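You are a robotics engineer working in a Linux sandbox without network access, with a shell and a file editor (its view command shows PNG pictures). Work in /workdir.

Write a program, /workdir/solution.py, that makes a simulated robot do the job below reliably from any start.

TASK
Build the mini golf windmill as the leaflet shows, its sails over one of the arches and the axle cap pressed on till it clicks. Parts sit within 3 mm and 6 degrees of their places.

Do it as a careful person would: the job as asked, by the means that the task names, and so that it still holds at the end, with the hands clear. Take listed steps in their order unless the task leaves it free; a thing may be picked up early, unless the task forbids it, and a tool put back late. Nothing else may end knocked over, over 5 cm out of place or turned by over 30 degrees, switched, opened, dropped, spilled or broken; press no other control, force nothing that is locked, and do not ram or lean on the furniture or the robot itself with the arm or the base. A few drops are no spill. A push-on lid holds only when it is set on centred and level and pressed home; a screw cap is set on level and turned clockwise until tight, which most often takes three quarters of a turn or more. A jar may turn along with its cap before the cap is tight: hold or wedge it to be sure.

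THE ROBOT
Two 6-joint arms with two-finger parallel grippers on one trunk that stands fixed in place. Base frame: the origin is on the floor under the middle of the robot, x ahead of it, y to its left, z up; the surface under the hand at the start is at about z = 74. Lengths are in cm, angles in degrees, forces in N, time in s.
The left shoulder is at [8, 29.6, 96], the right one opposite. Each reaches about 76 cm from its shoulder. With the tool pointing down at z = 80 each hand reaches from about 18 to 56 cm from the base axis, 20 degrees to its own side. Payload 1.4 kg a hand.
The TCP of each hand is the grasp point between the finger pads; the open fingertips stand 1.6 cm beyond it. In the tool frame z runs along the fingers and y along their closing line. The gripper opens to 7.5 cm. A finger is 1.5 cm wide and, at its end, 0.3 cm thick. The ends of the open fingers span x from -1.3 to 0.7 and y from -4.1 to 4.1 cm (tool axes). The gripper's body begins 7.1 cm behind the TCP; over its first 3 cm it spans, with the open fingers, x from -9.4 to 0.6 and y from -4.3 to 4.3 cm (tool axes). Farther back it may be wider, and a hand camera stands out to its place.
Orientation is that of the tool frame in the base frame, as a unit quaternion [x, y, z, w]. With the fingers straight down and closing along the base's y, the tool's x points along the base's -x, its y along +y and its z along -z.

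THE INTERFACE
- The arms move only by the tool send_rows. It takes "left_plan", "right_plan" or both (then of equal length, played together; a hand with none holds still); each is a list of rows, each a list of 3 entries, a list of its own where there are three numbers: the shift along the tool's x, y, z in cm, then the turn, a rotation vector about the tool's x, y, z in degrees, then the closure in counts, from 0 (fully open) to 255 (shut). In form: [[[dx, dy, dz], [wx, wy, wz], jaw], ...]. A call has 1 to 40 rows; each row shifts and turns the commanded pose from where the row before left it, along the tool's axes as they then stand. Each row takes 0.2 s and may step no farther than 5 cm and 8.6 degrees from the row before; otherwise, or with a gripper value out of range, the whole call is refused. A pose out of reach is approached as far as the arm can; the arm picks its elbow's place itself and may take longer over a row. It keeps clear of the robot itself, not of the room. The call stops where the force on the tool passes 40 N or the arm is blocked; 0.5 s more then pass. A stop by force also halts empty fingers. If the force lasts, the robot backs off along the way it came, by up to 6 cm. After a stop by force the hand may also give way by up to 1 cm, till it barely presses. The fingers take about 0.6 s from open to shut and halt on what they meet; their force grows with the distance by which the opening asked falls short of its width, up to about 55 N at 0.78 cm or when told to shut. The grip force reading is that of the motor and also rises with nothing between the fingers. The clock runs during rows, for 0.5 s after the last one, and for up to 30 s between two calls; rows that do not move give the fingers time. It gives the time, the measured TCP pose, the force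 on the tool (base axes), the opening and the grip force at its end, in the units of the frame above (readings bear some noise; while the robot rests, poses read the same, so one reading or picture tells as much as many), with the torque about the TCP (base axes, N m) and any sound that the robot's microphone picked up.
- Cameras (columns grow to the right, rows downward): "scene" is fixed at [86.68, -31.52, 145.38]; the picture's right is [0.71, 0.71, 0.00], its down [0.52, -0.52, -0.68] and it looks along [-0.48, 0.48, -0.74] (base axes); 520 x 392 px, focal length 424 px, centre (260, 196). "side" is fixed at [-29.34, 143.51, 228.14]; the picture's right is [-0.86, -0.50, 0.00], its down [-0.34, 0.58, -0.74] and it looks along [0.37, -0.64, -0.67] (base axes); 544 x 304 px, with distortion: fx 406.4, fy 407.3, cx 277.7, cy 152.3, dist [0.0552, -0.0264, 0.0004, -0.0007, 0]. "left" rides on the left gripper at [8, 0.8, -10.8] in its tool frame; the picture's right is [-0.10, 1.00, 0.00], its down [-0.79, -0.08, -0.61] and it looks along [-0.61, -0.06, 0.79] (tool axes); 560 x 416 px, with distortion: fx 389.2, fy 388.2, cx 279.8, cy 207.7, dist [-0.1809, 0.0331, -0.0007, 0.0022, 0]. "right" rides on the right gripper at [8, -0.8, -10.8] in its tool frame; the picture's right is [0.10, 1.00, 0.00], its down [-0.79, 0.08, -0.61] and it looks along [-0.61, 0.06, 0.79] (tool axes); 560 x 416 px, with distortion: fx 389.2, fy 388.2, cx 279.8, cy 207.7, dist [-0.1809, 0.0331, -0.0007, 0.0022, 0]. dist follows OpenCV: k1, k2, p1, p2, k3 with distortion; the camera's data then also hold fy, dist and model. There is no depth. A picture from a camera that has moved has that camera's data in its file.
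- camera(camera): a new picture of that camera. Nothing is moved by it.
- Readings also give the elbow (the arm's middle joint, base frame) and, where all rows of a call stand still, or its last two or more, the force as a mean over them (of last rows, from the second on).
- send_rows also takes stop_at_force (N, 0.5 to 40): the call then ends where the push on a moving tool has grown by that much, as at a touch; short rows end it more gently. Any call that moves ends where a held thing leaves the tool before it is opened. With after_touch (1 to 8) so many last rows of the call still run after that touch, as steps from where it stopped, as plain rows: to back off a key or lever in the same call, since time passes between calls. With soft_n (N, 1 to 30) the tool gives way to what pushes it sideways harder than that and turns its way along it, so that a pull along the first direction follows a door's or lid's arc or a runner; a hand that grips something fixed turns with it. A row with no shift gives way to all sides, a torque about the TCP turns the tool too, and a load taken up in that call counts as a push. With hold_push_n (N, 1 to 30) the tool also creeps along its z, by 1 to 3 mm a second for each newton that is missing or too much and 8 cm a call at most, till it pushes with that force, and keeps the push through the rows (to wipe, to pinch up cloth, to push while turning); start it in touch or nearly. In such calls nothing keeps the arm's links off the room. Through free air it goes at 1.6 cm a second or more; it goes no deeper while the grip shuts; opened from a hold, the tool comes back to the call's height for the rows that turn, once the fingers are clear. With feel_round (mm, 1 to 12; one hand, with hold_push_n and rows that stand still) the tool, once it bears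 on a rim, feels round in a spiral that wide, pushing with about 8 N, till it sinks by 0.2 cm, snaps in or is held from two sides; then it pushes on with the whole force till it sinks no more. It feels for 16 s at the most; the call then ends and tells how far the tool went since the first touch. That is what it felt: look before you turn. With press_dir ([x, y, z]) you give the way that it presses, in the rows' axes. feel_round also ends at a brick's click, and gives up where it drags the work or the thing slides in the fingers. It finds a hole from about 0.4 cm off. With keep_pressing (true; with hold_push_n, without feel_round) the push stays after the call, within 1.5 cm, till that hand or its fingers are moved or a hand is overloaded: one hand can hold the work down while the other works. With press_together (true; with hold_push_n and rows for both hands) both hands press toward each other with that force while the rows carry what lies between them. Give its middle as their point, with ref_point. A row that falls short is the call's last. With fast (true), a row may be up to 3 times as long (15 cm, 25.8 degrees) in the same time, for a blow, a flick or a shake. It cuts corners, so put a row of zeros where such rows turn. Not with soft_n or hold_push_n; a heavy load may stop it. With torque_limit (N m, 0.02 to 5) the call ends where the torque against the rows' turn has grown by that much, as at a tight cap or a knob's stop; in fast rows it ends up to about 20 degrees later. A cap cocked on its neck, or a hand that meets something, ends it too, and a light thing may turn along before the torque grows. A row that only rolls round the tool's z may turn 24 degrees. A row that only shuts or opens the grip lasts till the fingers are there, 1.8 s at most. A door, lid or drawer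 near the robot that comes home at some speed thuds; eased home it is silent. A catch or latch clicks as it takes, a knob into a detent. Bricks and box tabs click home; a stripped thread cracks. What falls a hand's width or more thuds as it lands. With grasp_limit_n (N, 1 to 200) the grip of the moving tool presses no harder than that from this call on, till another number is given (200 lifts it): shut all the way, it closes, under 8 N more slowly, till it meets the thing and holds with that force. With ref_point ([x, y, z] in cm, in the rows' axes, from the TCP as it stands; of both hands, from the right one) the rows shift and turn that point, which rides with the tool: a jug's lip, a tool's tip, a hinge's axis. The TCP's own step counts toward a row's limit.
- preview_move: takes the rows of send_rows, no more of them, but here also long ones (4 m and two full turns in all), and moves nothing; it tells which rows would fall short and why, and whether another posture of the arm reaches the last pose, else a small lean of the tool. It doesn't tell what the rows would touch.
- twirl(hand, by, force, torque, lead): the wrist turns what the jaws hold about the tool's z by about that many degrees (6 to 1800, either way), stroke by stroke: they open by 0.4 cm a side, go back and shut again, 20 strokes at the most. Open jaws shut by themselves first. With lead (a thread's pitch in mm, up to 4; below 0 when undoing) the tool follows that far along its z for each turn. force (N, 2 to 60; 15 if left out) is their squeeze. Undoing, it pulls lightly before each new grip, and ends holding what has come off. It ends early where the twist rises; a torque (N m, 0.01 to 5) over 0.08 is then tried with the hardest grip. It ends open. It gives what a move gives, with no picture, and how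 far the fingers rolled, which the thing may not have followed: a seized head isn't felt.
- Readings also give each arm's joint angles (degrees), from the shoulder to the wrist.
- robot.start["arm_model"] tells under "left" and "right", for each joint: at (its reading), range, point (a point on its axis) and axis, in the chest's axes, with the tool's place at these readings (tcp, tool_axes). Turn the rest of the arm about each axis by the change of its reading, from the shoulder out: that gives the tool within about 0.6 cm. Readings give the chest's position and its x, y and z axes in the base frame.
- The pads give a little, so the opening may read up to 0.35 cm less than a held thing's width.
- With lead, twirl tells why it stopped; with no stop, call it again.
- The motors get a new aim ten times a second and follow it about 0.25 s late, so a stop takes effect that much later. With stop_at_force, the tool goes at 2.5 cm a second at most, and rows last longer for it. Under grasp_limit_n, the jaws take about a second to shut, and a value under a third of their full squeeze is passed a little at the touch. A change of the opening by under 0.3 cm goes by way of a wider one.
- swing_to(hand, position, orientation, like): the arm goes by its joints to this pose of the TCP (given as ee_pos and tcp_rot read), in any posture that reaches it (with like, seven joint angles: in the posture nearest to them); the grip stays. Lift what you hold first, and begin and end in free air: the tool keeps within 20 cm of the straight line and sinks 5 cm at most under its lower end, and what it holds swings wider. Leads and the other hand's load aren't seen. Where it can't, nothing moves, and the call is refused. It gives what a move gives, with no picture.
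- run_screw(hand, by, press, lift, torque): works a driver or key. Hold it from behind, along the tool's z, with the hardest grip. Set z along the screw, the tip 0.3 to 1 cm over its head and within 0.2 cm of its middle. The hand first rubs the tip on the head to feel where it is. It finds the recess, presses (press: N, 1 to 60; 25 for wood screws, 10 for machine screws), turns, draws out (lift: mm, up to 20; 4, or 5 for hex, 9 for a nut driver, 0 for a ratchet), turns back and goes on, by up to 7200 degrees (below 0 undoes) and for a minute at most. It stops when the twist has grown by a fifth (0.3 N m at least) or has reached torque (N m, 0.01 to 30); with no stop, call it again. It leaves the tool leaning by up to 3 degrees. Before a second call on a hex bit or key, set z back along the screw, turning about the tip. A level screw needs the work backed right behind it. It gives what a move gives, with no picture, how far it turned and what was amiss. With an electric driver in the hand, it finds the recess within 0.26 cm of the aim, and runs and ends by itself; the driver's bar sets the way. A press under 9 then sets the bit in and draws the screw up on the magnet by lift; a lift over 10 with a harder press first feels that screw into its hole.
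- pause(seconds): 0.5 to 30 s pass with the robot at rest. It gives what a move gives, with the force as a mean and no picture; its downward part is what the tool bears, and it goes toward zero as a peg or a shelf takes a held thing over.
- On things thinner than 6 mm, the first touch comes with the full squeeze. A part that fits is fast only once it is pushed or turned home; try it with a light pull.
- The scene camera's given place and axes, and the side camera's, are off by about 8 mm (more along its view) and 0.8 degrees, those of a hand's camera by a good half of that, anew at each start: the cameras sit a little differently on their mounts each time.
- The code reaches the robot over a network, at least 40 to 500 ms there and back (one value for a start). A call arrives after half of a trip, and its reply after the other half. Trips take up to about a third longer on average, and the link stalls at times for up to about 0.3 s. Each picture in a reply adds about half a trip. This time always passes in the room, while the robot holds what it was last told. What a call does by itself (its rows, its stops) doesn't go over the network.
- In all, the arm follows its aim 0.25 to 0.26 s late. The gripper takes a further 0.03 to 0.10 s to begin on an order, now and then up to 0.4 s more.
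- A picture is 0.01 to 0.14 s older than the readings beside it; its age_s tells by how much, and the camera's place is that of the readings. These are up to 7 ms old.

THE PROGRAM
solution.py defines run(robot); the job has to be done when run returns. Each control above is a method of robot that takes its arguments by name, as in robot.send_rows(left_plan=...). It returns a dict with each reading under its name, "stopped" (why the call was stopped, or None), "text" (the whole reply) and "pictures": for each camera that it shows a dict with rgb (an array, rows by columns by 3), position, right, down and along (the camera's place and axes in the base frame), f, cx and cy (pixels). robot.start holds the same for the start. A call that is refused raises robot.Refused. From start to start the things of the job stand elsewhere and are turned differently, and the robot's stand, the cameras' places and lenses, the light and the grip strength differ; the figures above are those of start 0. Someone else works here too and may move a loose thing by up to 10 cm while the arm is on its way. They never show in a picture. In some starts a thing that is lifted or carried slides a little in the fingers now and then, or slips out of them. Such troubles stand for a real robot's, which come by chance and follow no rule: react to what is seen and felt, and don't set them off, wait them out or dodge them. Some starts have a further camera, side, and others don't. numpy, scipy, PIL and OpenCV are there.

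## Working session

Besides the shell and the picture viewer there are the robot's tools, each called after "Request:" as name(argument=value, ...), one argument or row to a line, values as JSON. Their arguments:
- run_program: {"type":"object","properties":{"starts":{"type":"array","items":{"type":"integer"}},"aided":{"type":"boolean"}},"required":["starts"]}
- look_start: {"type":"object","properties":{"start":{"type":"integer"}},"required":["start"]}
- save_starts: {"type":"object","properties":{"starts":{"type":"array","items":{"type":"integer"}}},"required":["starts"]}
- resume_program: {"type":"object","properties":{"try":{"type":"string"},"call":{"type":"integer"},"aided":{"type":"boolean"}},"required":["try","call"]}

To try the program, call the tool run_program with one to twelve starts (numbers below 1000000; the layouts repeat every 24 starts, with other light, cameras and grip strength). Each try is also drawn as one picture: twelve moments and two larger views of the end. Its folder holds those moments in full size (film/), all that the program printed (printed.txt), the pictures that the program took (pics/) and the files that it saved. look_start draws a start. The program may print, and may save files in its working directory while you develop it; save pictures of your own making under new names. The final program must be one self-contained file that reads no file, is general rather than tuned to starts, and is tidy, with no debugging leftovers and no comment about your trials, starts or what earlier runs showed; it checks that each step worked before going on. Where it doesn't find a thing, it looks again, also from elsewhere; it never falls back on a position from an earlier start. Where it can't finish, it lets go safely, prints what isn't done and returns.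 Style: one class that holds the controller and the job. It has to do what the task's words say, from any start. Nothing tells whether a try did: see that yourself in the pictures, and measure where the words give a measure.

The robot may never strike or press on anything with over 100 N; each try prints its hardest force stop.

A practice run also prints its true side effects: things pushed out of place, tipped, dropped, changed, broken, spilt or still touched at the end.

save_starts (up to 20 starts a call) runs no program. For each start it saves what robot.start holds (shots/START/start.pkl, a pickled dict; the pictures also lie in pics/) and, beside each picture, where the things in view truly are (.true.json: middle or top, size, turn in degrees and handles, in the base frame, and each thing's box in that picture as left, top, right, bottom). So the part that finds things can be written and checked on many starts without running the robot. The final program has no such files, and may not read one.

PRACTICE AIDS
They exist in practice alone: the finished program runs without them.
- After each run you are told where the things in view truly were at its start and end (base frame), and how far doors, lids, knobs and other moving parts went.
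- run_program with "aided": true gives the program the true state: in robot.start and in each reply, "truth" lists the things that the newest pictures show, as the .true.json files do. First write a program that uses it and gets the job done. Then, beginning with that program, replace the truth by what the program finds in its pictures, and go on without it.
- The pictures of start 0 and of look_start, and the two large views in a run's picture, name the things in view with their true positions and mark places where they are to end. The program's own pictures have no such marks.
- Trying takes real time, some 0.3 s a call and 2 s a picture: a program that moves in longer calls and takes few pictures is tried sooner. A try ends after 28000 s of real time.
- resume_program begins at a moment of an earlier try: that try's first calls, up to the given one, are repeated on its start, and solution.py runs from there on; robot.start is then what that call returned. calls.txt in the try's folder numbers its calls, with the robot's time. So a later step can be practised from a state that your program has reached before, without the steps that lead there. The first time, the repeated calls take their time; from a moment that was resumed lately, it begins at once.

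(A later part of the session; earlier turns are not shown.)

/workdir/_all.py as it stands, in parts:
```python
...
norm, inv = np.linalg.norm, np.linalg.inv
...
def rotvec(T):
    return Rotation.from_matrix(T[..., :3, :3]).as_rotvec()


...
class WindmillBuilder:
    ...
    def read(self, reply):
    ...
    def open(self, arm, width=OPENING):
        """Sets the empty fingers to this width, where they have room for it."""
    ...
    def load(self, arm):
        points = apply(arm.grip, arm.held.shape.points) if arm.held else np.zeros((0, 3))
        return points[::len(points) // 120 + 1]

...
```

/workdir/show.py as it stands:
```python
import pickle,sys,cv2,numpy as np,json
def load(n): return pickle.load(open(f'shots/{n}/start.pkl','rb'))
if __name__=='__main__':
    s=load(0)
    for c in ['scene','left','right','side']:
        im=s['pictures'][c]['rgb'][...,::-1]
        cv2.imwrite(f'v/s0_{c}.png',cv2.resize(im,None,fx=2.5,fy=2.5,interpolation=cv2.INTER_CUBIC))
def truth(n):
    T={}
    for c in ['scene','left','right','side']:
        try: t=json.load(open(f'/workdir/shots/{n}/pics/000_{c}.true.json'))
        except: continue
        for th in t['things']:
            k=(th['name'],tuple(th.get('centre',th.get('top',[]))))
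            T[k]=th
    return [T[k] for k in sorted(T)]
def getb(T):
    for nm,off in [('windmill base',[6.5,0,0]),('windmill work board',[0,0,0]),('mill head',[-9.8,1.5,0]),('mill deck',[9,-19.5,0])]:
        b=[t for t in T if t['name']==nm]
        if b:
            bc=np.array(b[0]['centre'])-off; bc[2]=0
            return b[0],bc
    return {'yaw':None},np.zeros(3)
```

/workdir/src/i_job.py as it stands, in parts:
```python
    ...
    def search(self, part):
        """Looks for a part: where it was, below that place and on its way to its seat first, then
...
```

Request:
run_program(
  starts=[241,245,249,250,252,255,256,257,258,259,261,262],
)

```text
start 241: the program ran to its end; ended at 1225 s after 939 calls; force stops 0; side effects: none; picture: runs/055_start241/film.png
truly, at the start (base frame, cm): plain mill wall middle [47.0, 12.0, 80.0], turned 0.0 degrees; arched mill wall middle [28.5, 9.0, 78.7], turned -90.0 degrees; plain mill wall middle [47.0, 6.0, 80.0], turned 0.0 degrees; arched mill wall middle [34.5, 9.0, 78.7], turned -90.0 degrees; mill deck middle [48.0, -30.5, 76.0], turned -90.0 degrees; tower tube middle [31.4, -2.3, 79.1], turned 89.0 degrees; mill head middle [29.2, -9.5, 78.9], turned -90.0 degrees; cork spacer middle [32.1, -17.8, 75.4], turned 10.0 degrees; sail cross middle [32.5, -30.0, 75.5], turned -90.0 degrees; yellow axle cap middle [24.2, -4.1, 75.2], turned 98.0 degrees; green long-sleeved shirt middle [38.1, 30.1, 76.6], its own corners (two of the hem, then the upper outer ends) [[33.5, 29.5, 74.3], [33.0, 33.9, 74.1], [40.6, 36.2, 75.6], [46.0, 26.5, 74.4]], the middle of its top edge [41.4, 39.9, 74.2], 17% lying open; windmill base middle [45.5, -11.0, 75.5], turned -90.0 degrees; windmill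 work board middle [39.0, -11.0, 75.5], turned -90.0 degrees; red t-shirt middle [35.2, -53.0, 76.2], its own corners (two of the hem, then the upper outer ends) [[30.1, -55.4, 74.3], [35.6, -52.4, 74.2], [38.4, -59.2, 74.1], [30.8, -41.5, 74.1]], the middle of its top edge [39.7, -49.5, 74.2], 22% lying open; windmill leaflet middle [68.6, -15.5, 87.3], turned -99.0 degrees; folded t-shirt middle [61.1, -50.0, 77.1], turned -89.0 degrees
truly, at the end (base frame, cm): plain mill wall middle [45.6, -7.2, 80.2], turned 0.0 degrees; arched mill wall middle [42.4, -10.9, 80.1], turned -90.0 degrees; plain mill wall middle [45.6, -14.8, 80.2], turned 0.0 degrees; arched mill wall middle [48.8, -10.9, 80.1], turned -90.0 degrees; mill deck middle [45.6, -10.9, 85.3], turned -90.0 degrees; tower tube middle [45.7, -11.0, 89.0], turned 25.0 degrees; mill head middle [43.3, -10.9, 95.3], turned -89.0 degrees; cork spacer middle [42.3, -10.9, 95.4], turned -90.0 degrees; sail cross middle [40.6, -10.9, 95.4], turned -91.0 degrees; yellow axle cap middle [38.9, -11.0, 95.5], turned 91.0 degrees; green long-sleeved shirt middle [38.1, 30.1, 76.6], its own corners (two of the hem, then the upper outer ends) [[33.5, 29.5, 74.3], [33.0, 33.9, 74.1], [40.6, 36.2, 75.6], [46.0, 26.5, 74.4]], the middle of its top edge [41.4, 39.9, 74.2], 17% lying open; red t-shirt middle [35.2, -53.0, 76.2], its own corners (two of the hem, then the upper outer ends) [[30.1, -55.4, 74.3], [35.6, -52.4, 74.2], [38.4, -59.2, 74.1], [30.8, -41.5, 74.1]], the middle of its top edge [39.7, -49.5, 74.2], 22% lying open; windmill base middle [45.5, -11.0, 75.5], turned -90.0 degrees; folded t-shirt middle [61.1, -50.0, 77.1], turned -89.0 degrees; folded t-shirt middle [61.0, -50.9, 75.0], turned -91.0 degrees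; windmill work board middle [39.0, -11.0, 75.5], turned -90.0 degrees
The windmill is built.

start 245: the program ran to its end; ended at 970 s after 989 calls; force stops 0; side effects: none; picture: runs/055_start245/film.png
truly, at the start (base frame, cm): plain mill wall middle [47.0, 27.0, 80.0], turned 0.0 degrees; arched mill wall middle [28.5, 24.0, 78.7], turned -90.0 degrees; plain mill wall middle [47.0, 21.0, 80.0], turned 0.0 degrees; arched mill wall middle [34.5, 24.0, 78.7], turned -90.0 degrees; mill deck middle [48.0, -15.5, 76.0], turned -90.0 degrees; tower tube middle [21.8, 13.4, 78.8], turned -55.0 degrees; mill head middle [29.2, 5.5, 78.9], turned -90.0 degrees; cork spacer middle [32.2, 11.7, 75.4], turned 148.0 degrees; sail cross middle [32.5, -15.0, 75.5], turned -90.0 degrees; yellow axle cap middle [20.7, -0.1, 74.6], turned -94.0 degrees; windmill work board middle [39.0, 4.0, 75.5], turned -90.0 degrees; windmill base middle [45.5, 4.0, 75.5], turned -90.0 degrees; green long-sleeved shirt middle [38.1, 45.1, 76.6], its own corners (two of the hem, then the upper outer ends) [[33.5, 44.5, 74.3], [33.0, 48.9, 74.1], [40.6, 51.2, 75.6], [46.0, 41.5, 74.4]], the middle of its top edge [41.4, 54.9, 74.2], 17% lying open; red t-shirt middle [35.2, -38.0, 76.2], its own corners (two of the hem, then the upper outer ends) [[30.1, -40.3, 74.3], [35.6, -37.4, 74.2], [38.4, -44.2, 74.1], [30.8, -26.5, 74.1]], the middle of its top edge [39.7, -34.5, 74.2], 22% lying open; windmill leaflet middle [67.5, 5.1, 87.3], turned -93.0 degrees; folded t-shirt middle [61.1, -35.0, 77.1], turned -89.0 degrees
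truly, at the end (base frame, cm): plain mill wall middle [45.5, 7.8, 80.2], turned 0.0 degrees; arched mill wall middle [42.3, 3.9, 80.1], turned -90.0 degrees; plain mill wall middle [45.5, 0.2, 80.2], turned 0.0 degrees; arched mill wall middle [48.7, 3.9, 80.1], turned -90.0 degrees; mill deck middle [45.4, 4.0, 85.3], turned -90.0 degrees; tower tube middle [45.4, 4.0, 89.0], turned 2.0 degrees; mill head middle [43.1, 4.0, 95.3], turned -92.0 degrees; cork spacer middle [42.1, 4.0, 95.4], turned 88.0 degrees; sail cross middle [40.3, 4.1, 95.4], turned 89.0 degrees; yellow axle cap middle [38.6, 4.1, 95.5], turned -92.0 degrees; red t-shirt middle [35.2, -38.0, 76.2], its own corners (two of the hem, then the upper outer ends) [[30.1, -40.3, 74.3], [35.6, -37.4, 74.2], [38.4, -44.2, 74.1], [30.8, -26.5, 74.1]], the middle of its top edge [39.7, -34.5, 74.2], 22% lying open; green long-sleeved shirt middle [38.1, 45.1, 76.6], its own corners (two of the hem, then the upper outer ends) [[33.5, 44.5, 74.3], [33.0, 48.9, 74.1], [40.6, 51.2, 75.6], [46.0, 41.5, 74.4]], the middle of its top edge [41.4, 54.9, 74.2], 17% lying open; folded t-shirt middle [61.1, -35.0, 77.1], turned -89.0 degrees; windmill work board middle [39.0, 4.0, 75.5], turned -90.0 degrees; folded t-shirt middle [61.0, -35.8, 75.0], turned -91.0 degrees; windmill base middle [45.5, 4.0, 75.5], turned -90.0 degrees
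Setback: the fingers met something on their way to the cap
The windmill is built.

start 249: the program ran to its end; ended at 971 s after 1008 calls; force stops 0; side effects: none; picture: runs/055_start249/film.png
truly, at the start (base frame, cm): plain mill wall middle [52.0, 22.0, 80.0], turned 0.0 degrees; arched mill wall middle [33.5, 19.0, 78.7], turned -90.0 degrees; plain mill wall middle [52.0, 16.0, 80.0], turned 0.0 degrees; arched mill wall middle [39.5, 19.0, 78.7], turned -90.0 degrees; mill deck middle [53.0, -20.5, 76.0], turned -90.0 degrees; tower tube middle [35.5, 8.5, 79.1], turned -90.0 degrees; mill head middle [34.2, 0.5, 78.9], turned -90.0 degrees; cork spacer middle [26.8, -0.9, 74.8], turned 179.0 degrees; sail cross middle [34.7, -19.6, 75.5], turned -90.0 degrees; yellow axle cap middle [39.4, -7.4, 75.2], turned -135.0 degrees; green long-sleeved shirt middle [43.1, 40.1, 76.6], its own corners (two of the hem, then the upper outer ends) [[38.5, 39.5, 74.3], [38.0, 43.9, 74.1], [45.6, 46.2, 75.6], [51.0, 36.5, 74.4]], the middle of its top edge [46.4, 49.9, 74.2], 17% lying open; windmill base middle [50.5, -1.0, 75.5], turned -90.0 degrees; windmill work board middle [44.0, -1.0, 75.5], turned -90.0 degrees; red t-shirt middle [40.2, -43.0, 76.2], its own corners (two of the hem, then the upper outer ends) [[35.1, -45.4, 74.3], [40.6, -42.4, 74.2], [43.4, -49.2, 74.1], [35.8, -31.5, 74.1]], the middle of its top edge [44.7, -39.5, 74.2], 22% lying open
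truly, at the end (base frame, cm): plain mill wall middle [50.5, 2.8, 80.2], turned 0.0 degrees; arched mill wall middle [47.3, -1.0, 80.1], turned -90.0 degrees; plain mill wall middle [50.5, -4.8, 80.2], turned 0.0 degrees; arched mill wall middle [53.7, -1.0, 80.1], turned -90.0 degrees; mill deck middle [50.5, -0.9, 85.3], turned -90.0 degrees; tower tube middle [50.6, -1.0, 89.0], turned -133.0 degrees; mill head middle [48.3, -1.0, 95.3], turned -88.0 degrees; cork spacer middle [47.3, -1.0, 95.4], turned 92.0 degrees; sail cross middle [45.5, -1.1, 95.4], turned 92.0 degrees; yellow axle cap middle [43.8, -1.2, 95.5], turned 92.0 degrees; green long-sleeved shirt middle [43.1, 40.1, 76.6], its own corners (two of the hem, then the upper outer ends) [[38.5, 39.5, 74.3], [38.0, 43.9, 74.1], [45.6, 46.2, 75.6], [51.0, 36.5, 74.4]], the middle of its top edge [46.4, 49.9, 74.2], 17% lying open; red t-shirt middle [40.2, -43.0, 76.2], its own corners (two of the hem, then the upper outer ends) [[35.1, -45.4, 74.3], [40.6, -42.4, 74.2], [43.4, -49.2, 74.1], [35.8, -31.5, 74.1]], the middle of its top edge [44.7, -39.5, 74.2], 22% lying open; folded t-shirt middle [66.1, -40.0, 77.1], turned -89.0 degrees; folded t-shirt middle [66.0, -40.9, 75.0], turned -91.0 degrees; windmill work board middle [44.0, -1.0, 75.5], turned -90.0 degrees
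Setback: the spacer hasn't gone onto the axle
The windmill is built.

start 250: the program ran to its end; ended at 947 s after 918 calls; force stops 0; side effects: none; picture: runs/055_start250/film.png
truly, at the start (base frame, cm): plain mill wall middle [52.0, 22.0, 80.0], turned 0.0 degrees; arched mill wall middle [33.5, 19.0, 78.7], turned -90.0 degrees; plain mill wall middle [52.0, 16.0, 80.0], turned 0.0 degrees; arched mill wall middle [39.5, 19.0, 78.7], turned -90.0 degrees; mill deck middle [53.0, -20.5, 76.0], turned -90.0 degrees; tower tube middle [33.9, 7.1, 79.1], turned 162.0 degrees; mill head middle [34.2, 0.5, 78.9], turned -90.0 degrees; cork spacer middle [32.5, -6.0, 75.4], turned -90.0 degrees; sail cross middle [37.5, -20.0, 75.5], turned -90.0 degrees; yellow axle cap middle [27.1, 7.2, 74.6], turned -91.0 degrees; green long-sleeved shirt middle [43.1, 40.1, 76.6], its own corners (two of the hem, then the upper outer ends) [[38.5, 39.5, 74.3], [38.0, 43.9, 74.1], [45.6, 46.2, 75.6], [51.0, 36.5, 74.4]], the middle of its top edge [46.4, 49.9, 74.2], 17% lying open; windmill work board middle [44.0, -1.0, 75.5], turned -90.0 degrees; windmill base middle [50.5, -1.0, 75.5], turned -90.0 degrees; red t-shirt middle [40.2, -43.0, 76.2], its own corners (two of the hem, then the upper outer ends) [[35.1, -45.4, 74.3], [40.6, -42.4, 74.2], [43.4, -49.2, 74.1], [35.8, -31.5, 74.1]], the middle of its top edge [44.7, -39.5, 74.2], 22% lying open; windmill leaflet middle [72.3, -3.9, 87.3], turned -92.0 degrees
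truly, at the end (base frame, cm): plain mill wall middle [50.5, 2.8, 80.2], turned 0.0 degrees; arched mill wall middle [47.3, -1.0, 80.1], turned -90.0 degrees; plain mill wall middle [50.4, -4.8, 80.2], turned 0.0 degrees; arched mill wall middle [53.7, -1.0, 80.1], turned -90.0 degrees; mill deck middle [50.4, -1.0, 85.3], turned -90.0 degrees; tower tube middle [50.3, -1.0, 89.0], turned 106.0 degrees; mill head middle [48.0, -0.9, 95.3], turned -91.0 degrees; cork spacer middle [47.0, -0.9, 95.4], turned -91.0 degrees; sail cross middle [45.2, -0.9, 95.4], turned 90.0 degrees; yellow axle cap middle [43.5, -0.9, 95.5], turned -91.0 degrees; green long-sleeved shirt middle [43.1, 40.1, 76.6], its own corners (two of the hem, then the upper outer ends) [[38.5, 39.5, 74.3], [38.0, 43.9, 74.1], [45.6, 46.2, 75.6], [51.0, 36.5, 74.4]], the middle of its top edge [46.4, 49.9, 74.2], 17% lying open; red t-shirt middle [40.2, -43.0, 76.2], its own corners (two of the hem, then the upper outer ends) [[35.1, -45.4, 74.3], [40.6, -42.4, 74.2], [43.4, -49.2, 74.1], [35.8, -31.5, 74.1]], the middle of its top edge [44.7, -39.5, 74.2], 22% lying open; folded t-shirt middle [66.1, -40.0, 77.1], turned -89.0 degrees; folded t-shirt middle [66.0, -40.9, 75.0], turned -91.0 degrees; windmill work board middle [44.0, -1.0, 75.5], turned -90.0 degrees
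The windmill is built.

start 252: the program ran to its end; ended at 1001 s after 947 calls; force stops 0; side effects: none; picture: runs/055_start252/film.png
truly, at the start (base frame, cm): plain mill wall middle [42.0, 32.0, 80.0], turned 0.0 degrees; arched mill wall middle [23.5, 29.0, 78.7], turned -90.0 degrees; plain mill wall middle [42.0, 26.0, 80.0], turned 0.0 degrees; arched mill wall middle [29.5, 29.0, 78.7], turned -90.0 degrees; mill deck middle [43.0, -10.5, 76.0], turned -90.0 degrees; tower tube middle [23.3, 17.8, 79.1], turned 51.0 degrees; mill head middle [24.2, 10.5, 78.9], turned -90.0 degrees; cork spacer middle [17.2, 17.1, 74.8], turned 174.0 degrees; sail cross middle [27.5, -10.0, 75.5], turned -90.0 degrees; yellow axle cap middle [20.2, 5.0, 75.2], turned 109.0 degrees; windmill work board middle [34.0, 9.0, 75.5], turned -90.0 degrees; windmill base middle [40.5, 9.0, 75.5], turned -90.0 degrees; green long-sleeved shirt middle [33.1, 50.1, 76.6], its own corners (two of the hem, then the upper outer ends) [[28.5, 49.5, 74.3], [28.0, 53.9, 74.1], [35.6, 56.2, 75.6], [41.0, 46.5, 74.4]], the middle of its top edge [36.4, 59.9, 74.2], 17% lying open; red t-shirt middle [30.2, -33.0, 76.2], its own corners (two of the hem, then the upper outer ends) [[25.1, -35.3, 74.3], [30.6, -32.4, 74.2], [33.4, -39.2, 74.1], [25.8, -21.5, 74.1]], the middle of its top edge [34.7, -29.5, 74.2], 22% lying open; windmill leaflet middle [63.9, 10.4, 87.3], turned -97.0 degrees; folded t-shirt middle [56.1, -30.0, 77.1], turned -89.0 degrees
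truly, at the end (base frame, cm): plain mill wall middle [40.6, 12.8, 80.2], turned 0.0 degrees; arched mill wall middle [37.3, 9.0, 80.1], turned -90.0 degrees; plain mill wall middle [40.6, 5.2, 80.2], turned 0.0 degrees; arched mill wall middle [43.7, 9.0, 80.1], turned -90.0 degrees; mill deck middle [40.6, 9.1, 85.3], turned -90.0 degrees; tower tube middle [40.6, 9.1, 89.0], turned -13.0 degrees; mill head middle [38.3, 9.1, 95.3], turned -91.0 degrees; cork spacer middle [37.3, 9.1, 95.4], turned 89.0 degrees; sail cross middle [35.6, 9.1, 95.4], turned -91.0 degrees; yellow axle cap middle [33.9, 9.1, 95.5], turned 89.0 degrees; red t-shirt middle [30.2, -33.0, 76.2], its own corners (two of the hem, then the upper outer ends) [[25.1, -35.3, 74.3], [30.6, -32.4, 74.2], [33.4, -39.2, 74.1], [25.8, -21.5, 74.1]], the middle of its top edge [34.7, -29.5, 74.2], 22% lying open; green long-sleeved shirt middle [33.1, 50.1, 76.6], its own corners (two of the hem, then the upper outer ends) [[28.5, 49.5, 74.3], [28.0, 53.9, 74.1], [35.6, 56.2, 75.6], [41.0, 46.5, 74.4]], the middle of its top edge [36.4, 59.9, 74.2], 17% lying open; folded t-shirt middle [56.1, -30.0, 77.1], turned -89.0 degrees; folded t-shirt middle [56.0, -30.8, 75.0], turned -91.0 degrees; windmill work board middle [34.0, 9.0, 75.5], turned -90.0 degrees; windmill base middle [40.5, 9.0, 75.5], turned -90.0 degrees
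The windmill is built.

start 255: the program ran to its end; ended at 1102 s after 971 calls; force stops 0; side effects: none; picture: runs/055_start255/film.png
truly, at the start (base frame, cm): plain mill wall middle [52.0, 12.0, 80.0], turned 0.0 degrees; arched mill wall middle [33.5, 9.0, 78.7], turned -90.0 degrees; plain mill wall middle [52.0, 6.0, 80.0], turned 0.0 degrees; arched mill wall middle [39.5, 9.0, 78.7], turned -90.0 degrees; mill deck middle [53.0, -30.5, 76.0], turned -90.0 degrees; tower tube middle [29.4, -2.9, 79.1], turned 179.0 degrees; mill head middle [34.2, -9.5, 78.9], turned -90.0 degrees; cork spacer middle [36.3, -17.6, 75.4], turned 50.0 degrees; sail cross middle [37.5, -30.0, 75.5], turned -90.0 degrees; yellow axle cap middle [40.8, -3.2, 75.2], turned 94.0 degrees; green long-sleeved shirt middle [43.1, 30.1, 76.6], its own corners (two of the hem, then the upper outer ends) [[38.5, 29.5, 74.3], [38.0, 33.9, 74.1], [45.6, 36.2, 75.6], [51.0, 26.5, 74.4]], the middle of its top edge [46.4, 39.9, 74.2], 17% lying open; windmill base middle [50.5, -11.0, 75.5], turned -90.0 degrees; windmill work board middle [44.0, -11.0, 75.5], turned -90.0 degrees; red t-shirt middle [40.2, -53.0, 76.2], its own corners (two of the hem, then the upper outer ends) [[35.1, -55.4, 74.3], [40.6, -52.4, 74.2], [43.4, -59.2, 74.1], [35.8, -41.5, 74.1]], the middle of its top edge [44.7, -49.5, 74.2], 22% lying open
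truly, at the end (base frame, cm): plain mill wall middle [50.6, -7.2, 80.2], turned 0.0 degrees; arched mill wall middle [47.4, -11.0, 80.1], turned -90.0 degrees; plain mill wall middle [50.6, -14.8, 80.2], turned 0.0 degrees; arched mill wall middle [53.8, -11.0, 80.1], turned -90.0 degrees; mill deck middle [50.7, -11.0, 85.3], turned -90.0 degrees; tower tube middle [50.7, -11.0, 89.0], turned 90.0 degrees; mill head middle [48.4, -11.0, 95.3], turned -89.0 degrees; cork spacer middle [47.4, -11.0, 95.4], turned 91.0 degrees; sail cross middle [45.7, -11.1, 95.4], turned 91.0 degrees; yellow axle cap middle [43.9, -11.1, 95.5], turned 91.0 degrees; green long-sleeved shirt middle [43.1, 30.1, 76.6], its own corners (two of the hem, then the upper outer ends) [[38.5, 29.5, 74.3], [38.0, 33.9, 74.1], [45.6, 36.2, 75.6], [51.0, 26.5, 74.4]], the middle of its top edge [46.4, 39.9, 74.2], 17% lying open; red t-shirt middle [40.2, -53.0, 76.2], its own corners (two of the hem, then the upper outer ends) [[35.1, -55.4, 74.3], [40.6, -52.4, 74.2], [43.4, -59.2, 74.1], [35.8, -41.5, 74.1]], the middle of its top edge [44.7, -49.5, 74.2], 22% lying open; windmill base middle [50.5, -11.0, 75.5], turned -90.0 degrees; windmill work board middle [44.0, -11.0, 75.5], turned -90.0 degrees; folded t-shirt middle [66.1, -50.0, 77.1], turned -89.0 degrees; folded t-shirt middle [66.0, -50.9, 75.0], turned -91.0 degrees
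The windmill is built.

start 256: the program ran to its end; ended at 1362 s after 1028 calls; force stops 0; side effects: none; picture: runs/055_start256/film.png
truly, at the start (base frame, cm): plain mill wall middle [57.0, 32.0, 80.0], turned 0.0 degrees; arched mill wall middle [38.5, 29.0, 78.7], turned -90.0 degrees; plain mill wall middle [57.0, 26.0, 80.0], turned 0.0 degrees; arched mill wall middle [44.5, 29.0, 78.7], turned -90.0 degrees; mill deck middle [58.0, -10.5, 76.0], turned -90.0 degrees; tower tube middle [37.9, 19.5, 79.1], turned -177.0 degrees; mill head middle [39.2, 10.5, 78.9], turned -90.0 degrees; cork spacer middle [40.6, 1.8, 75.4], turned 136.0 degrees; sail cross middle [37.6, -11.0, 75.5], turned -175.0 degrees; yellow axle cap middle [31.1, 1.7, 74.6], turned 167.0 degrees; green long-sleeved shirt middle [48.1, 50.1, 76.6], its own corners (two of the hem, then the upper outer ends) [[43.5, 49.5, 74.3], [43.0, 53.9, 74.1], [50.6, 56.2, 75.6], [56.0, 46.5, 74.4]], the middle of its top edge [51.4, 59.9, 74.2], 17% lying open; windmill work board middle [49.0, 9.0, 75.5], turned -90.0 degrees; windmill base middle [55.5, 9.0, 75.5], turned -90.0 degrees; red t-shirt middle [45.2, -33.0, 76.2], its own corners (two of the hem, then the upper outer ends) [[40.1, -35.3, 74.3], [45.6, -32.4, 74.2], [48.4, -39.2, 74.1], [40.8, -21.5, 74.1]], the middle of its top edge [49.7, -29.5, 74.2], 22% lying open
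truly, at the end (base frame, cm): plain mill wall middle [55.6, 12.8, 80.2], turned 0.0 degrees; arched mill wall middle [52.4, 9.0, 80.1], turned -90.0 degrees; plain mill wall middle [55.6, 5.2, 80.2], turned 0.0 degrees; arched mill wall middle [58.8, 9.0, 80.1], turned -90.0 degrees; mill deck middle [55.7, 9.0, 85.3], turned -90.0 degrees; tower tube middle [55.6, 9.1, 89.0], turned 125.0 degrees; mill head middle [53.3, 9.0, 95.3], turned -89.0 degrees; cork spacer middle [52.3, 9.0, 95.4], turned -89.0 degrees; sail cross middle [50.6, 8.9, 95.4], turned 91.0 degrees; yellow axle cap middle [48.9, 8.9, 95.5], turned -89.0 degrees; red t-shirt middle [45.2, -33.0, 76.2], its own corners (two of the hem, then the upper outer ends) [[40.1, -35.3, 74.3], [45.6, -32.4, 74.2], [48.4, -39.2, 74.1], [40.8, -21.5, 74.1]], the middle of its top edge [49.7, -29.5, 74.2], 22% lying open; green long-sleeved shirt middle [48.1, 50.1, 76.6], its own corners (two of the hem, then the upper outer ends) [[43.5, 49.5, 74.3], [43.0, 53.9, 74.1], [50.6, 56.2, 75.6], [56.0, 46.5, 74.4]], the middle of its top edge [51.4, 59.9, 74.2], 17% lying open; windmill work board middle [49.0, 9.0, 75.5], turned -90.0 degrees; windmill base middle [55.6, 9.0, 75.5], turned -90.0 degrees; folded t-shirt middle [71.1, -30.0, 77.1], turned -89.0 degrees; folded t-shirt middle [71.0, -30.8, 75.0], turned -91.0 degrees
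Setback: a move was hindered: stopped in row 9 (right hand): the held thing left the tool; the commanded pose is now the measured one
The windmill is built.

start 257: the program ran to its end; ended at 1538 s after 1278 calls; force stops 0; side effects: none; picture: runs/055_start257/film.png
truly, at the start (base frame, cm): plain mill wall middle [47.0, 27.0, 80.0], turned 0.0 degrees; arched mill wall middle [28.5, 24.0, 78.7], turned -90.0 degrees; plain mill wall middle [47.0, 21.0, 80.0], turned 0.0 degrees; arched mill wall middle [34.5, 24.0, 78.7], turned -90.0 degrees; mill deck middle [48.0, -15.5, 76.0], turned -90.0 degrees; tower tube middle [30.5, 13.5, 79.1], turned -90.0 degrees; mill head middle [29.2, 5.5, 78.9], turned -90.0 degrees; cork spacer middle [20.6, 18.8, 74.8], turned -156.0 degrees; sail cross middle [32.5, -15.0, 75.5], turned -90.0 degrees; yellow axle cap middle [22.5, 13.7, 74.6], turned 138.0 degrees; windmill work board middle [39.0, 4.0, 75.5], turned -90.0 degrees; windmill base middle [45.5, 4.0, 75.5], turned -90.0 degrees; green long-sleeved shirt middle [38.1, 45.1, 76.6], its own corners (two of the hem, then the upper outer ends) [[33.5, 44.5, 74.3], [33.0, 48.9, 74.1], [40.6, 51.2, 75.6], [46.0, 41.5, 74.4]], the middle of its top edge [41.4, 54.9, 74.2], 17% lying open; red t-shirt middle [35.2, -38.0, 76.2], its own corners (two of the hem, then the upper outer ends) [[30.1, -40.4, 74.3], [35.6, -37.4, 74.2], [38.4, -44.2, 74.1], [30.8, -26.5, 74.1]], the middle of its top edge [39.7, -34.5, 74.2], 22% lying open; windmill leaflet middle [67.3, 4.4, 87.3], turned -86.0 degrees
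truly, at the end (base frame, cm): plain mill wall middle [45.5, 7.8, 80.2], turned 0.0 degrees; arched mill wall middle [42.3, 4.0, 80.1], turned -90.0 degrees; plain mill wall middle [45.5, 0.2, 80.2], turned 0.0 degrees; arched mill wall middle [48.7, 4.0, 80.1], turned -90.0 degrees; mill deck middle [45.5, 3.9, 85.3], turned -90.0 degrees; tower tube middle [45.5, 3.9, 89.0], turned 156.0 degrees; mill head middle [43.2, 4.0, 95.3], turned -91.0 degrees; cork spacer middle [42.2, 4.0, 95.4], turned -91.0 degrees; sail cross middle [40.5, 4.1, 95.4], turned 89.0 degrees; yellow axle cap middle [38.8, 4.1, 95.5], turned 89.0 degrees; red t-shirt middle [35.2, -38.0, 76.2], its own corners (two of the hem, then the upper outer ends) [[30.1, -40.4, 74.3], [35.6, -37.4, 74.2], [38.4, -44.2, 74.1], [30.8, -26.5, 74.1]], the middle of its top edge [39.7, -34.5, 74.2], 22% lying open; green long-sleeved shirt middle [38.1, 45.1, 76.6], its own corners (two of the hem, then the upper outer ends) [[33.5, 44.5, 74.3], [33.0, 48.9, 74.1], [40.6, 51.2, 75.6], [46.0, 41.5, 74.4]], the middle of its top edge [41.4, 54.9, 74.2], 17% lying open; folded t-shirt middle [61.1, -35.0, 77.1], turned -89.0 degrees; folded t-shirt middle [61.0, -35.9, 75.0], turned -91.0 degrees; windmill work board middle [39.0, 4.0, 75.5], turned -90.0 degrees; windmill base middle [45.5, 4.0, 75.5], turned -90.0 degrees
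Setback: a move was hindered: stopped in row 13 (left hand): the held thing left the tool; the commanded pose is now the measured one
Setback: the head doesn't sit as it should
The windmill is built.

start 258: the program ran to its end; ended at 983 s after 1027 calls; force stops 0; side effects: none; picture: runs/055_start258/film.png
truly, at the start (base frame, cm): plain mill wall middle [47.0, 32.0, 80.0], turned 0.0 degrees; arched mill wall middle [28.5, 29.0, 78.7], turned -90.0 degrees; plain mill wall middle [47.0, 26.0, 80.0], turned 0.0 degrees; arched mill wall middle [34.5, 29.0, 78.7], turned -90.0 degrees; mill deck middle [48.0, -10.5, 76.0], turned -90.0 degrees; tower tube middle [33.7, 3.7, 79.1], turned 84.0 degrees; mill head middle [29.2, 10.5, 78.9], turned -90.0 degrees; cork spacer middle [20.7, 10.8, 74.8], turned -109.0 degrees; sail cross middle [32.5, -10.0, 75.5], turned -90.0 degrees; yellow axle cap middle [21.2, -3.6, 74.6], turned 30.0 degrees; windmill work board middle [39.0, 9.0, 75.5], turned -90.0 degrees; windmill base middle [45.5, 9.0, 75.5], turned -90.0 degrees; red t-shirt middle [35.2, -33.0, 76.2], its own corners (two of the hem, then the upper outer ends) [[30.1, -35.4, 74.3], [35.6, -32.4, 74.2], [38.4, -39.2, 74.1], [30.8, -21.5, 74.1]], the middle of its top edge [39.7, -29.5, 74.2], 22% lying open; green long-sleeved shirt middle [38.1, 50.1, 76.6], its own corners (two of the hem, then the upper outer ends) [[33.5, 49.5, 74.3], [33.0, 53.9, 74.1], [40.6, 56.2, 75.6], [46.0, 46.5, 74.4]], the middle of its top edge [41.4, 59.9, 74.2], 17% lying open; windmill leaflet middle [67.8, 12.2, 87.3], turned -88.0 degrees
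truly, at the end (base frame, cm): plain mill wall middle [45.6, 12.8, 80.2], turned 0.0 degrees; arched mill wall middle [42.3, 9.0, 80.1], turned -90.0 degrees; plain mill wall middle [45.6, 5.2, 80.2], turned 0.0 degrees; arched mill wall middle [48.7, 9.0, 80.1], turned -90.0 degrees; mill deck middle [45.6, 9.0, 85.3], turned -90.0 degrees; tower tube middle [45.6, 9.0, 89.0], turned 116.0 degrees; mill head middle [43.4, 8.9, 95.3], turned -90.0 degrees; cork spacer middle [42.4, 8.9, 95.4], turned -90.0 degrees; sail cross middle [40.6, 8.9, 95.4], turned 90.0 degrees; yellow axle cap middle [38.9, 8.9, 95.5], turned 90.0 degrees; red t-shirt middle [35.2, -33.0, 76.2], its own corners (two of the hem, then the upper outer ends) [[30.1, -35.4, 74.3], [35.6, -32.4, 74.2], [38.4, -39.2, 74.1], [30.8, -21.5, 74.1]], the middle of its top edge [39.7, -29.5, 74.2], 22% lying open; green long-sleeved shirt middle [38.1, 50.1, 76.6], its own corners (two of the hem, then the upper outer ends) [[33.5, 49.5, 74.3], [33.0, 53.9, 74.1], [40.6, 56.2, 75.6], [46.0, 46.5, 74.4]], the middle of its top edge [41.4, 59.9, 74.2], 17% lying open; windmill work board middle [39.0, 9.0, 75.5], turned -90.0 degrees; folded t-shirt middle [61.1, -30.0, 77.1], turned -89.0 degrees; folded t-shirt middle [61.0, -30.9, 75.0], turned -91.0 degrees; windmill base middle [45.5, 9.0, 75.5], turned -90.0 degrees
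The windmill is built.

start 259: the program ran to its end; ended at 965 s after 983 calls; force stops 0; side effects: none; picture: runs/055_start259/film.png
truly, at the start (base frame, cm): plain mill wall middle [52.0, 17.0, 80.0], turned 0.0 degrees; arched mill wall middle [33.5, 14.0, 78.7], turned -90.0 degrees; plain mill wall middle [52.0, 11.0, 80.0], turned 0.0 degrees; arched mill wall middle [39.5, 14.0, 78.7], turned -90.0 degrees; mill deck middle [53.0, -25.5, 76.0], turned -90.0 degrees; tower tube middle [26.4, 12.8, 78.5], turned 133.0 degrees; mill head middle [34.2, -4.5, 78.9], turned -90.0 degrees; cork spacer middle [39.3, 23.0, 74.8], turned -178.0 degrees; sail cross middle [37.5, -25.0, 75.5], turned -90.0 degrees; yellow axle cap middle [25.9, -20.9, 74.6], turned -3.0 degrees; green long-sleeved shirt middle [43.1, 35.1, 76.6], its own corners (two of the hem, then the upper outer ends) [[38.5, 34.5, 74.3], [38.0, 38.9, 74.1], [45.6, 41.2, 75.6], [51.0, 31.5, 74.4]], the middle of its top edge [46.4, 44.9, 74.2], 17% lying open; windmill work board middle [44.0, -6.0, 75.5], turned -90.0 degrees; windmill base middle [50.5, -6.0, 75.5], turned -90.0 degrees; red t-shirt middle [40.2, -48.0, 76.2], its own corners (two of the hem, then the upper outer ends) [[35.1, -50.4, 74.3], [40.6, -47.4, 74.2], [43.4, -54.2, 74.1], [35.8, -36.5, 74.1]], the middle of its top edge [44.7, -44.5, 74.2], 22% lying open
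truly, at the end (base frame, cm): plain mill wall middle [50.5, -2.2, 80.2], turned 0.0 degrees; arched mill wall middle [47.3, -6.0, 80.1], turned -90.0 degrees; plain mill wall middle [50.5, -9.8, 80.2], turned 0.0 degrees; arched mill wall middle [53.7, -6.0, 80.1], turned -90.0 degrees; mill deck middle [50.4, -5.9, 85.3], turned -90.0 degrees; tower tube middle [50.4, -5.9, 89.0], turned 80.0 degrees; mill head middle [48.0, -5.9, 95.3], turned -92.0 degrees; cork spacer middle [47.0, -5.8, 95.4], turned 87.0 degrees; sail cross middle [45.3, -5.7, 95.4], turned 88.0 degrees; yellow axle cap middle [43.6, -5.7, 95.5], turned 88.0 degrees; green long-sleeved shirt middle [43.1, 35.1, 76.6], its own corners (two of the hem, then the upper outer ends) [[38.5, 34.5, 74.3], [38.0, 38.9, 74.1], [45.6, 41.2, 75.6], [51.0, 31.5, 74.4]], the middle of its top edge [46.4, 44.9, 74.2], 17% lying open; red t-shirt middle [40.2, -48.0, 76.2], its own corners (two of the hem, then the upper outer ends) [[35.1, -50.4, 74.3], [40.6, -47.4, 74.2], [43.4, -54.2, 74.1], [35.8, -36.5, 74.1]], the middle of its top edge [44.7, -44.5, 74.2], 22% lying open; folded t-shirt middle [66.1, -45.0, 77.1], turned -89.0 degrees; folded t-shirt middle [66.0, -45.9, 75.0], turned -91.0 degrees; windmill base middle [50.5, -6.0, 75.5], turned -90.0 degrees
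Setback: the spacer isn't seen where it was
The windmill is built.

start 261: the program ran to its end; ended at 1029 s after 965 calls; force stops 0; side effects: none; picture: runs/055_start261/film.png
truly, at the start (base frame, cm): plain mill wall middle [47.0, 17.0, 80.0], turned 0.0 degrees; arched mill wall middle [28.5, 14.0, 78.7], turned -90.0 degrees; plain mill wall middle [47.0, 11.0, 80.0], turned 0.0 degrees; arched mill wall middle [34.5, 14.0, 78.7], turned -90.0 degrees; mill deck middle [48.0, -25.5, 76.0], turned -90.0 degrees; tower tube middle [56.5, 19.5, 78.8], turned -170.0 degrees; mill head middle [29.2, -4.5, 78.9], turned -90.0 degrees; cork spacer middle [21.6, -13.1, 74.8], turned -167.0 degrees; sail cross middle [32.5, -25.0, 75.5], turned -90.0 degrees; yellow axle cap middle [30.4, -13.1, 75.2], turned -108.0 degrees; green long-sleeved shirt middle [38.1, 35.1, 76.6], its own corners (two of the hem, then the upper outer ends) [[33.5, 34.5, 74.3], [33.0, 38.9, 74.1], [40.6, 41.2, 75.6], [46.0, 31.5, 74.4]], the middle of its top edge [41.4, 44.9, 74.2], 17% lying open; windmill base middle [45.5, -6.0, 75.5], turned -90.0 degrees; windmill work board middle [39.0, -6.0, 75.5], turned -90.0 degrees; red t-shirt middle [35.2, -48.0, 76.2], its own corners (two of the hem, then the upper outer ends) [[30.1, -50.4, 74.3], [35.6, -47.4, 74.2], [38.4, -54.2, 74.1], [30.8, -36.5, 74.1]], the middle of its top edge [39.7, -44.5, 74.2], 22% lying open; windmill leaflet middle [67.5, -6.7, 87.3], turned -85.0 degrees
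truly, at the end (base frame, cm): plain mill wall middle [45.5, -2.2, 80.2], turned 0.0 degrees; arched mill wall middle [42.3, -6.0, 80.1], turned -90.0 degrees; plain mill wall middle [45.5, -9.8, 80.2], turned 0.0 degrees; arched mill wall middle [48.7, -6.0, 80.1], turned -90.0 degrees; mill deck middle [45.4, -6.0, 85.3], turned -90.0 degrees; tower tube middle [45.3, -6.0, 89.0], turned 162.0 degrees; mill head middle [43.0, -6.0, 95.3], turned -91.0 degrees; cork spacer middle [42.0, -6.0, 95.4], turned -91.0 degrees; sail cross middle [40.2, -6.0, 95.4], turned -91.0 degrees; yellow axle cap middle [38.5, -6.0, 95.5], turned -91.0 degrees; green long-sleeved shirt middle [38.1, 35.1, 76.6], its own corners (two of the hem, then the upper outer ends) [[33.5, 34.5, 74.3], [33.0, 38.9, 74.1], [40.6, 41.2, 75.6], [46.0, 31.5, 74.4]], the middle of its top edge [41.4, 44.9, 74.2], 17% lying open; red t-shirt middle [35.2, -48.0, 76.2], its own corners (two of the hem, then the upper outer ends) [[30.1, -50.4, 74.3], [35.6, -47.4, 74.2], [38.4, -54.2, 74.1], [30.8, -36.5, 74.1]], the middle of its top edge [39.7, -44.5, 74.2], 22% lying open; folded t-shirt middle [61.1, -45.0, 77.1], turned -89.0 degrees; folded t-shirt middle [61.0, -45.9, 75.0], turned -91.0 degrees; windmill base middle [45.5, -6.0, 75.5], turned -90.0 degrees; windmill work board middle [39.0, -6.0, 75.5], turned -90.0 degrees
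The windmill is built.

start 262: the program ran to its end; ended at 1025 s after 851 calls; force stops 0; side effects: none; picture: runs/055_start262/film.png
truly, at the start (base frame, cm): plain mill wall middle [52.0, 17.0, 80.0], turned 0.0 degrees; arched mill wall middle [33.5, 14.0, 78.7], turned -90.0 degrees; plain mill wall middle [52.0, 11.0, 80.0], turned 0.0 degrees; arched mill wall middle [39.5, 14.0, 78.7], turned -90.0 degrees; mill deck middle [53.0, -25.5, 76.0], turned -90.0 degrees; tower tube middle [35.7, 4.7, 79.1], turned -94.0 degrees; mill head middle [34.2, -4.5, 78.9], turned -90.0 degrees; cork spacer middle [27.0, 16.5, 74.8], turned 88.0 degrees; sail cross middle [32.1, -24.4, 75.5], turned -84.0 degrees; yellow axle cap middle [44.6, -23.6, 75.2], turned -136.0 degrees; windmill work board middle [44.0, -6.0, 75.5], turned -90.0 degrees; green long-sleeved shirt middle [43.1, 35.1, 76.6], its own corners (two of the hem, then the upper outer ends) [[38.5, 34.5, 74.3], [38.0, 38.9, 74.1], [45.6, 41.2, 75.6], [51.0, 31.5, 74.4]], the middle of its top edge [46.4, 44.9, 74.2], 17% lying open; windmill base middle [50.5, -6.0, 75.5], turned -90.0 degrees; red t-shirt middle [40.2, -48.0, 76.2], its own corners (two of the hem, then the upper outer ends) [[35.1, -50.4, 74.3], [40.6, -47.4, 74.2], [43.4, -54.2, 74.1], [35.8, -36.5, 74.1]], the middle of its top edge [44.7, -44.5, 74.2], 22% lying open
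truly, at the end (base frame, cm): plain mill wall middle [50.5, -2.2, 80.2], turned 0.0 degrees; arched mill wall middle [47.3, -6.0, 80.1], turned -90.0 degrees; plain mill wall middle [50.5, -9.8, 80.2], turned 0.0 degrees; arched mill wall middle [53.7, -6.0, 80.1], turned -90.0 degrees; mill deck middle [50.6, -5.9, 85.3], turned -90.0 degrees; tower tube middle [50.6, -5.9, 89.0], turned -140.0 degrees; mill head middle [48.4, -5.5, 95.3], turned -99.0 degrees; cork spacer middle [47.4, -5.4, 95.4], turned 81.0 degrees; sail cross middle [45.7, -5.1, 95.4], turned -100.0 degrees; yellow axle cap middle [44.6, -23.6, 75.2], turned -136.0 degrees; green long-sleeved shirt middle [43.1, 35.1, 76.6], its own corners (two of the hem, then the upper outer ends) [[38.5, 34.5, 74.3], [38.0, 38.9, 74.1], [45.6, 41.2, 75.6], [51.0, 31.5, 74.4]], the middle of its top edge [46.4, 44.9, 74.2], 17% lying open; red t-shirt middle [40.2, -48.0, 76.2], its own corners (two of the hem, then the upper outer ends) [[35.1, -50.4, 74.3], [40.6, -47.4, 74.2], [43.4, -54.2, 74.1], [35.8, -36.5, 74.1]], the middle of its top edge [44.7, -44.5, 74.2], 22% lying open; folded t-shirt middle [66.1, -45.0, 77.1], turned -89.0 degrees; folded t-shirt middle [66.0, -45.9, 75.0], turned -91.0 degrees; windmill base middle [50.5, -6.0, 75.5], turned -90.0 degrees
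Not done: head, cap.
```

```bash
cd /workdir; ls runs/055_start262/pics | grep png | sort -n | tail -48 | tr '\n' ' '; awk '$1>=775 && $1<=851 {printf "%s:%s ", $1, substr($4,1,4)}' runs/055_start262/calls.txt
```

```text
666_right.png 668_scene.png 669_side.png 676_left.png 683_left.png 697_left.png 698_right.png 705_left.png 706_right.png 713_left.png 714_right.png 720_left.png 721_right.png 726_left.png 727_right.png 758_left.png 759_right.png 761_scene.png 762_side.png 769_right.png 775_right.png 789_left.png 790_right.png 797_left.png 798_right.png 803_left.png 804_right.png 811_left.png 812_right.png 816_left.png 817_right.png 826_left.png 827_right.png 851_left.png 852_right.png 854_left.png 855_right.png 862_right.png 866_right.png 870_right.png 873_scene.png 874_side.png 878_right.png 882_right.png 886_right.png 890_right.png 894_right.png 898_right.png 775:send 776:send 777:send 778:paus 779:came 780:came 781:send 782:send 783:send 784:send 785:send 786:send 787:send 788:send 789:send 790:send 791:send 792:send 793:send 794:send 795:send 796:send 797:send 798:send 799:send 800:send 801:send 802:paus 803:came 804:came 805:paus 806:came 807:came 808:prev 809:send 810:send 811:prev 812:send 813:paus 814:came 815:prev 816:send 817:paus 818:came 819:prev 820:send 821:paus 822:came 823:paus 824:came 825:came 826:prev 827:send 828:paus 829:came 830:prev 831:send 832:paus 833:came 834:prev 835:send 836:paus 837:came 838:prev 839:send 840:paus 841:came 842:prev 843:send 844:paus 845:came 846:prev 847:send 848:paus 849:came 850:prev 851:send 
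```

```bash
cd /workdir && cat > mont.py <<'E'
import sys,glob,cv2,numpy as np
d=sys.argv[1];n=int(sys.argv[2]);ims=[]
for k in sys.argv[3:]:
    f=glob.glob('runs/%s/pics/%03d_*.png'%(d,int(k)))[0];im=cv2.resize(cv2.imread(f),(420,312),interpolation=cv2.INTER_AREA)
    cv2.putText(im,f.split('/')[-1],(3,14),0,.5,(0,255,255),1);ims.append(im)
while len(ims)%n: ims.append(ims[0]*0)
cv2.imwrite('v/b.png',np.vstack([np.hstack(ims[i:i+n]) for i in range(0,len(ims),n)]))
E
python3 mont.py 055_start262 4 811 816 826 851 812 817 827 852
```

```text
(no output)
```

View /workdir/v/b.png

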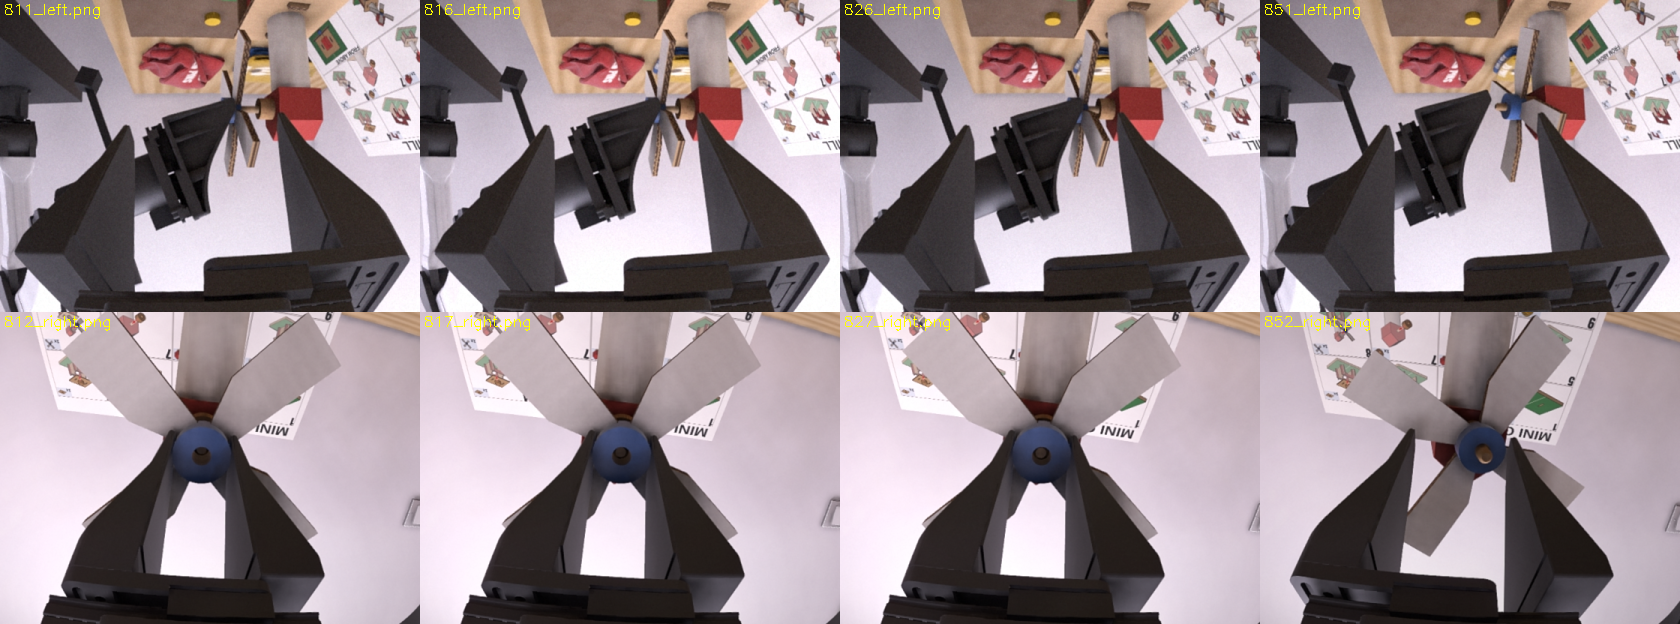

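```bash
cd /workdir && cat > t59.py <<'E'
exec(open('dev.py').read())
for a in sys.argv[1:]:
  out={}
  for d in sorted(glob.glob('runs/%s*'%a)):
    L=open(d+'/log.txt').read();R=pickle.load(open(d+'/rec.pkl','rb'))
    for nm in ('spacer','sail'):
        m=re.search(r'\d +(\d+) +\d+ sits '+nm,L)
        if not m: continue
        n=int(m[1]);V=[v for v in R[1] if v[0]<=n];A=V[-1][5];B=[v for v in V if v[0]<n-12][-1][5]
        sk=lambda B:np.degrees(rotvec(inv(B['head'])@B['base'])[2])
        out.setdefault(nm+' dskew',[]).append(sk(A)-sk(B))
        out.setdefault(nm+' headx',[]).append(A['head'][0,3]-A['base'][0,3])
        if nm=='sail':
            k='sails' if 'sails' in A else 'sail cross'
            out.setdefault('spin',[]).append(np.degrees(rotvec(inv(B[k])@A[k])[2]))
  for k,v in out.items(): print(a,k,np.round(v,1))
E
python3 t59.py 049 054; grep -h " inspect " runs/04[049]*/log.txt runs/054*/log.txt | sed -E 's/.*inspect //; s/ False//; s/ \[.*//' | awk '{split($NF,a,"/"); if(a[2]>60) print a[1],$0}' | sort -n | head -8
```

```text
0.75 first plain wall 0.75/78
0.77 first arched wall 0.77/72
0.78 second plain wall 0.78/73
0.80 second arched wall 0.80/104
0.80 second arched wall 0.80/130
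0.80 second arched wall 0.80/131
0.81 second plain wall 0.81/61
0.84 second arched wall 0.84/107Traceback (most recent call last):
  File "/workdir/t59.py", line 1, in <module>
    exec(open('dev.py').read())
    ~~~~^^^^^^^^^^^^^^^^^^^^^^^
  File "<string>", line 3, in <module>
  File "/workdir/mont.py", line 7, in <module>
    cv2.imwrite('v/b.png',np.vstack([np.hstack(ims[i:i+n]) for i in range(0,len(ims),n)]))
                          ~~~~~~~~~^^^^^^^^^^^^^^^^^^^^^^^^^^^^^^^^^^^^^^^^^^^^^^^^^^^^^^
    return _nx.concatenate(arrs, 0, dtype=dtype, casting=casting)
           ~~~~~~~~~~~~~~~^^^^^^^^^^^^^^^^^^^^^^^^^^^^^^^^^^^^^^^
ValueError: need at least one array to concatenate
```

```bash
cd /workdir && mv mont.py picgrid.py && sed -n 1,6p dev.py | cut -c1-200; grep -n "^def " dev.py; find . -name "mont*" -not -path "./runs/*"; grep -ln "mont" *.py | head -20 | tr '\n' ' '
```

```text
import pickle,glob,time,sys,os
_s=''.join(open(f).read() for f in sorted(glob.glob('/workdir/src/*.py')));open('/workdir/_all.py','w').write(_s);exec(compile(_s,'/workdir/_all.py','exec'))
from mont import grid,pic
from show import load,truth,getb
np.set_printoptions(precision=2,suppress=True,linewidth=170)
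def rgb_of(v): return np.clip(v.level**2-20,0,255)
6:def rgb_of(v): return np.clip(v.level**2-20,0,255)
7:def draw(v,bodies,sc=2,crop=None,others=(),gain=1.,pad=12):
17:def around(v,p,r):
19:def zoom(v,bodies,p,r,size=400,**kw):
22:def rectify(v,o,u,w,ur,wr,res=40):
30:def dg(d): return np.r_[d[:3],np.degrees(d[3:])]
45:def rundir(r): return sorted(glob.glob('/workdir/runs/%s'%r))[-1]
46:def loadrun(r): return pickle.load(open(rundir(r)+'/rec.pkl','rb'))
48:def getview(R,call):
52:def state(path):
dev.py plot.py 
```

```bash
cd /workdir && cat > mont.py <<'E'
import glob,cv2,numpy as np
def grid(ims,n,path):
    h=max(i.shape[0] for i in ims);w=max(i.shape[1] for i in ims)
    ims=[np.pad(np.uint8(i),((0,h-i.shape[0]),(0,w-i.shape[1]),(0,0))) for i in ims]
    while len(ims)%n: ims.append(ims[0]*0)
    cv2.imwrite(path,np.vstack([np.hstack(ims[i:i+n]) for i in range(0,len(ims),n)]))
def pic(run,k): return cv2.imread(glob.glob('/workdir/runs/%s/pics/%03d_*.png'%(run,int(k)))[0])
E
python3 t59.py 049 054
```

```text
049 spacer dskew [-0.   1.7  0.1 -0.3  1.4  0.4 -2.1 -1.6  2.2 -3.4 -1.3  1.3]
049 spacer headx [ 0.1  0.1  0.1  0.2  0.1 -0.1  0.   0.1  0.3 -0.   0.2  0.3]
049 sail dskew [-0.3  1.   1.7  0.2 -0.3  1.   1.3  1.5 -0.3 -0.6 -0.  -0.3]
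049 sail headx [ 0.1  0.1  0.2  0.4  0.1 -0.1 -0.  -0.   0.3  0.1  0.   0.3]
049 spin [ -0.4  -9.4   4.6   1.4 -13.1   9.7  -6.3  -1.6  -6.5   0.8 -12.  -11.3]
054 spacer dskew [-1.9  4.8 -0.6 -1.3  0.1 -2.3  0.5 -0.1  0.2 -5.4 -0.   0.4]
054 spacer headx [ 0.1  0.2 -0.2 -0.1  0.2  0.1 -0.   0.   0.1 -0.   0.1  0.1]
054 sail dskew [ 0.9  0.2  1.4  0.7  8.4 -1.3 -9.4  0.5  0.1  3.  -0.8 -0.6]
054 sail headx [ 0.5  0.3  0.1 -0.   0.1  0.   0.   0.   0.  -0.   0.  -0.1]
054 spin [ -1.   -7.3  51.7   7.2  15.3  37.3  55.1   2.9  19.7 -11.3  -8.1  49.1]
```

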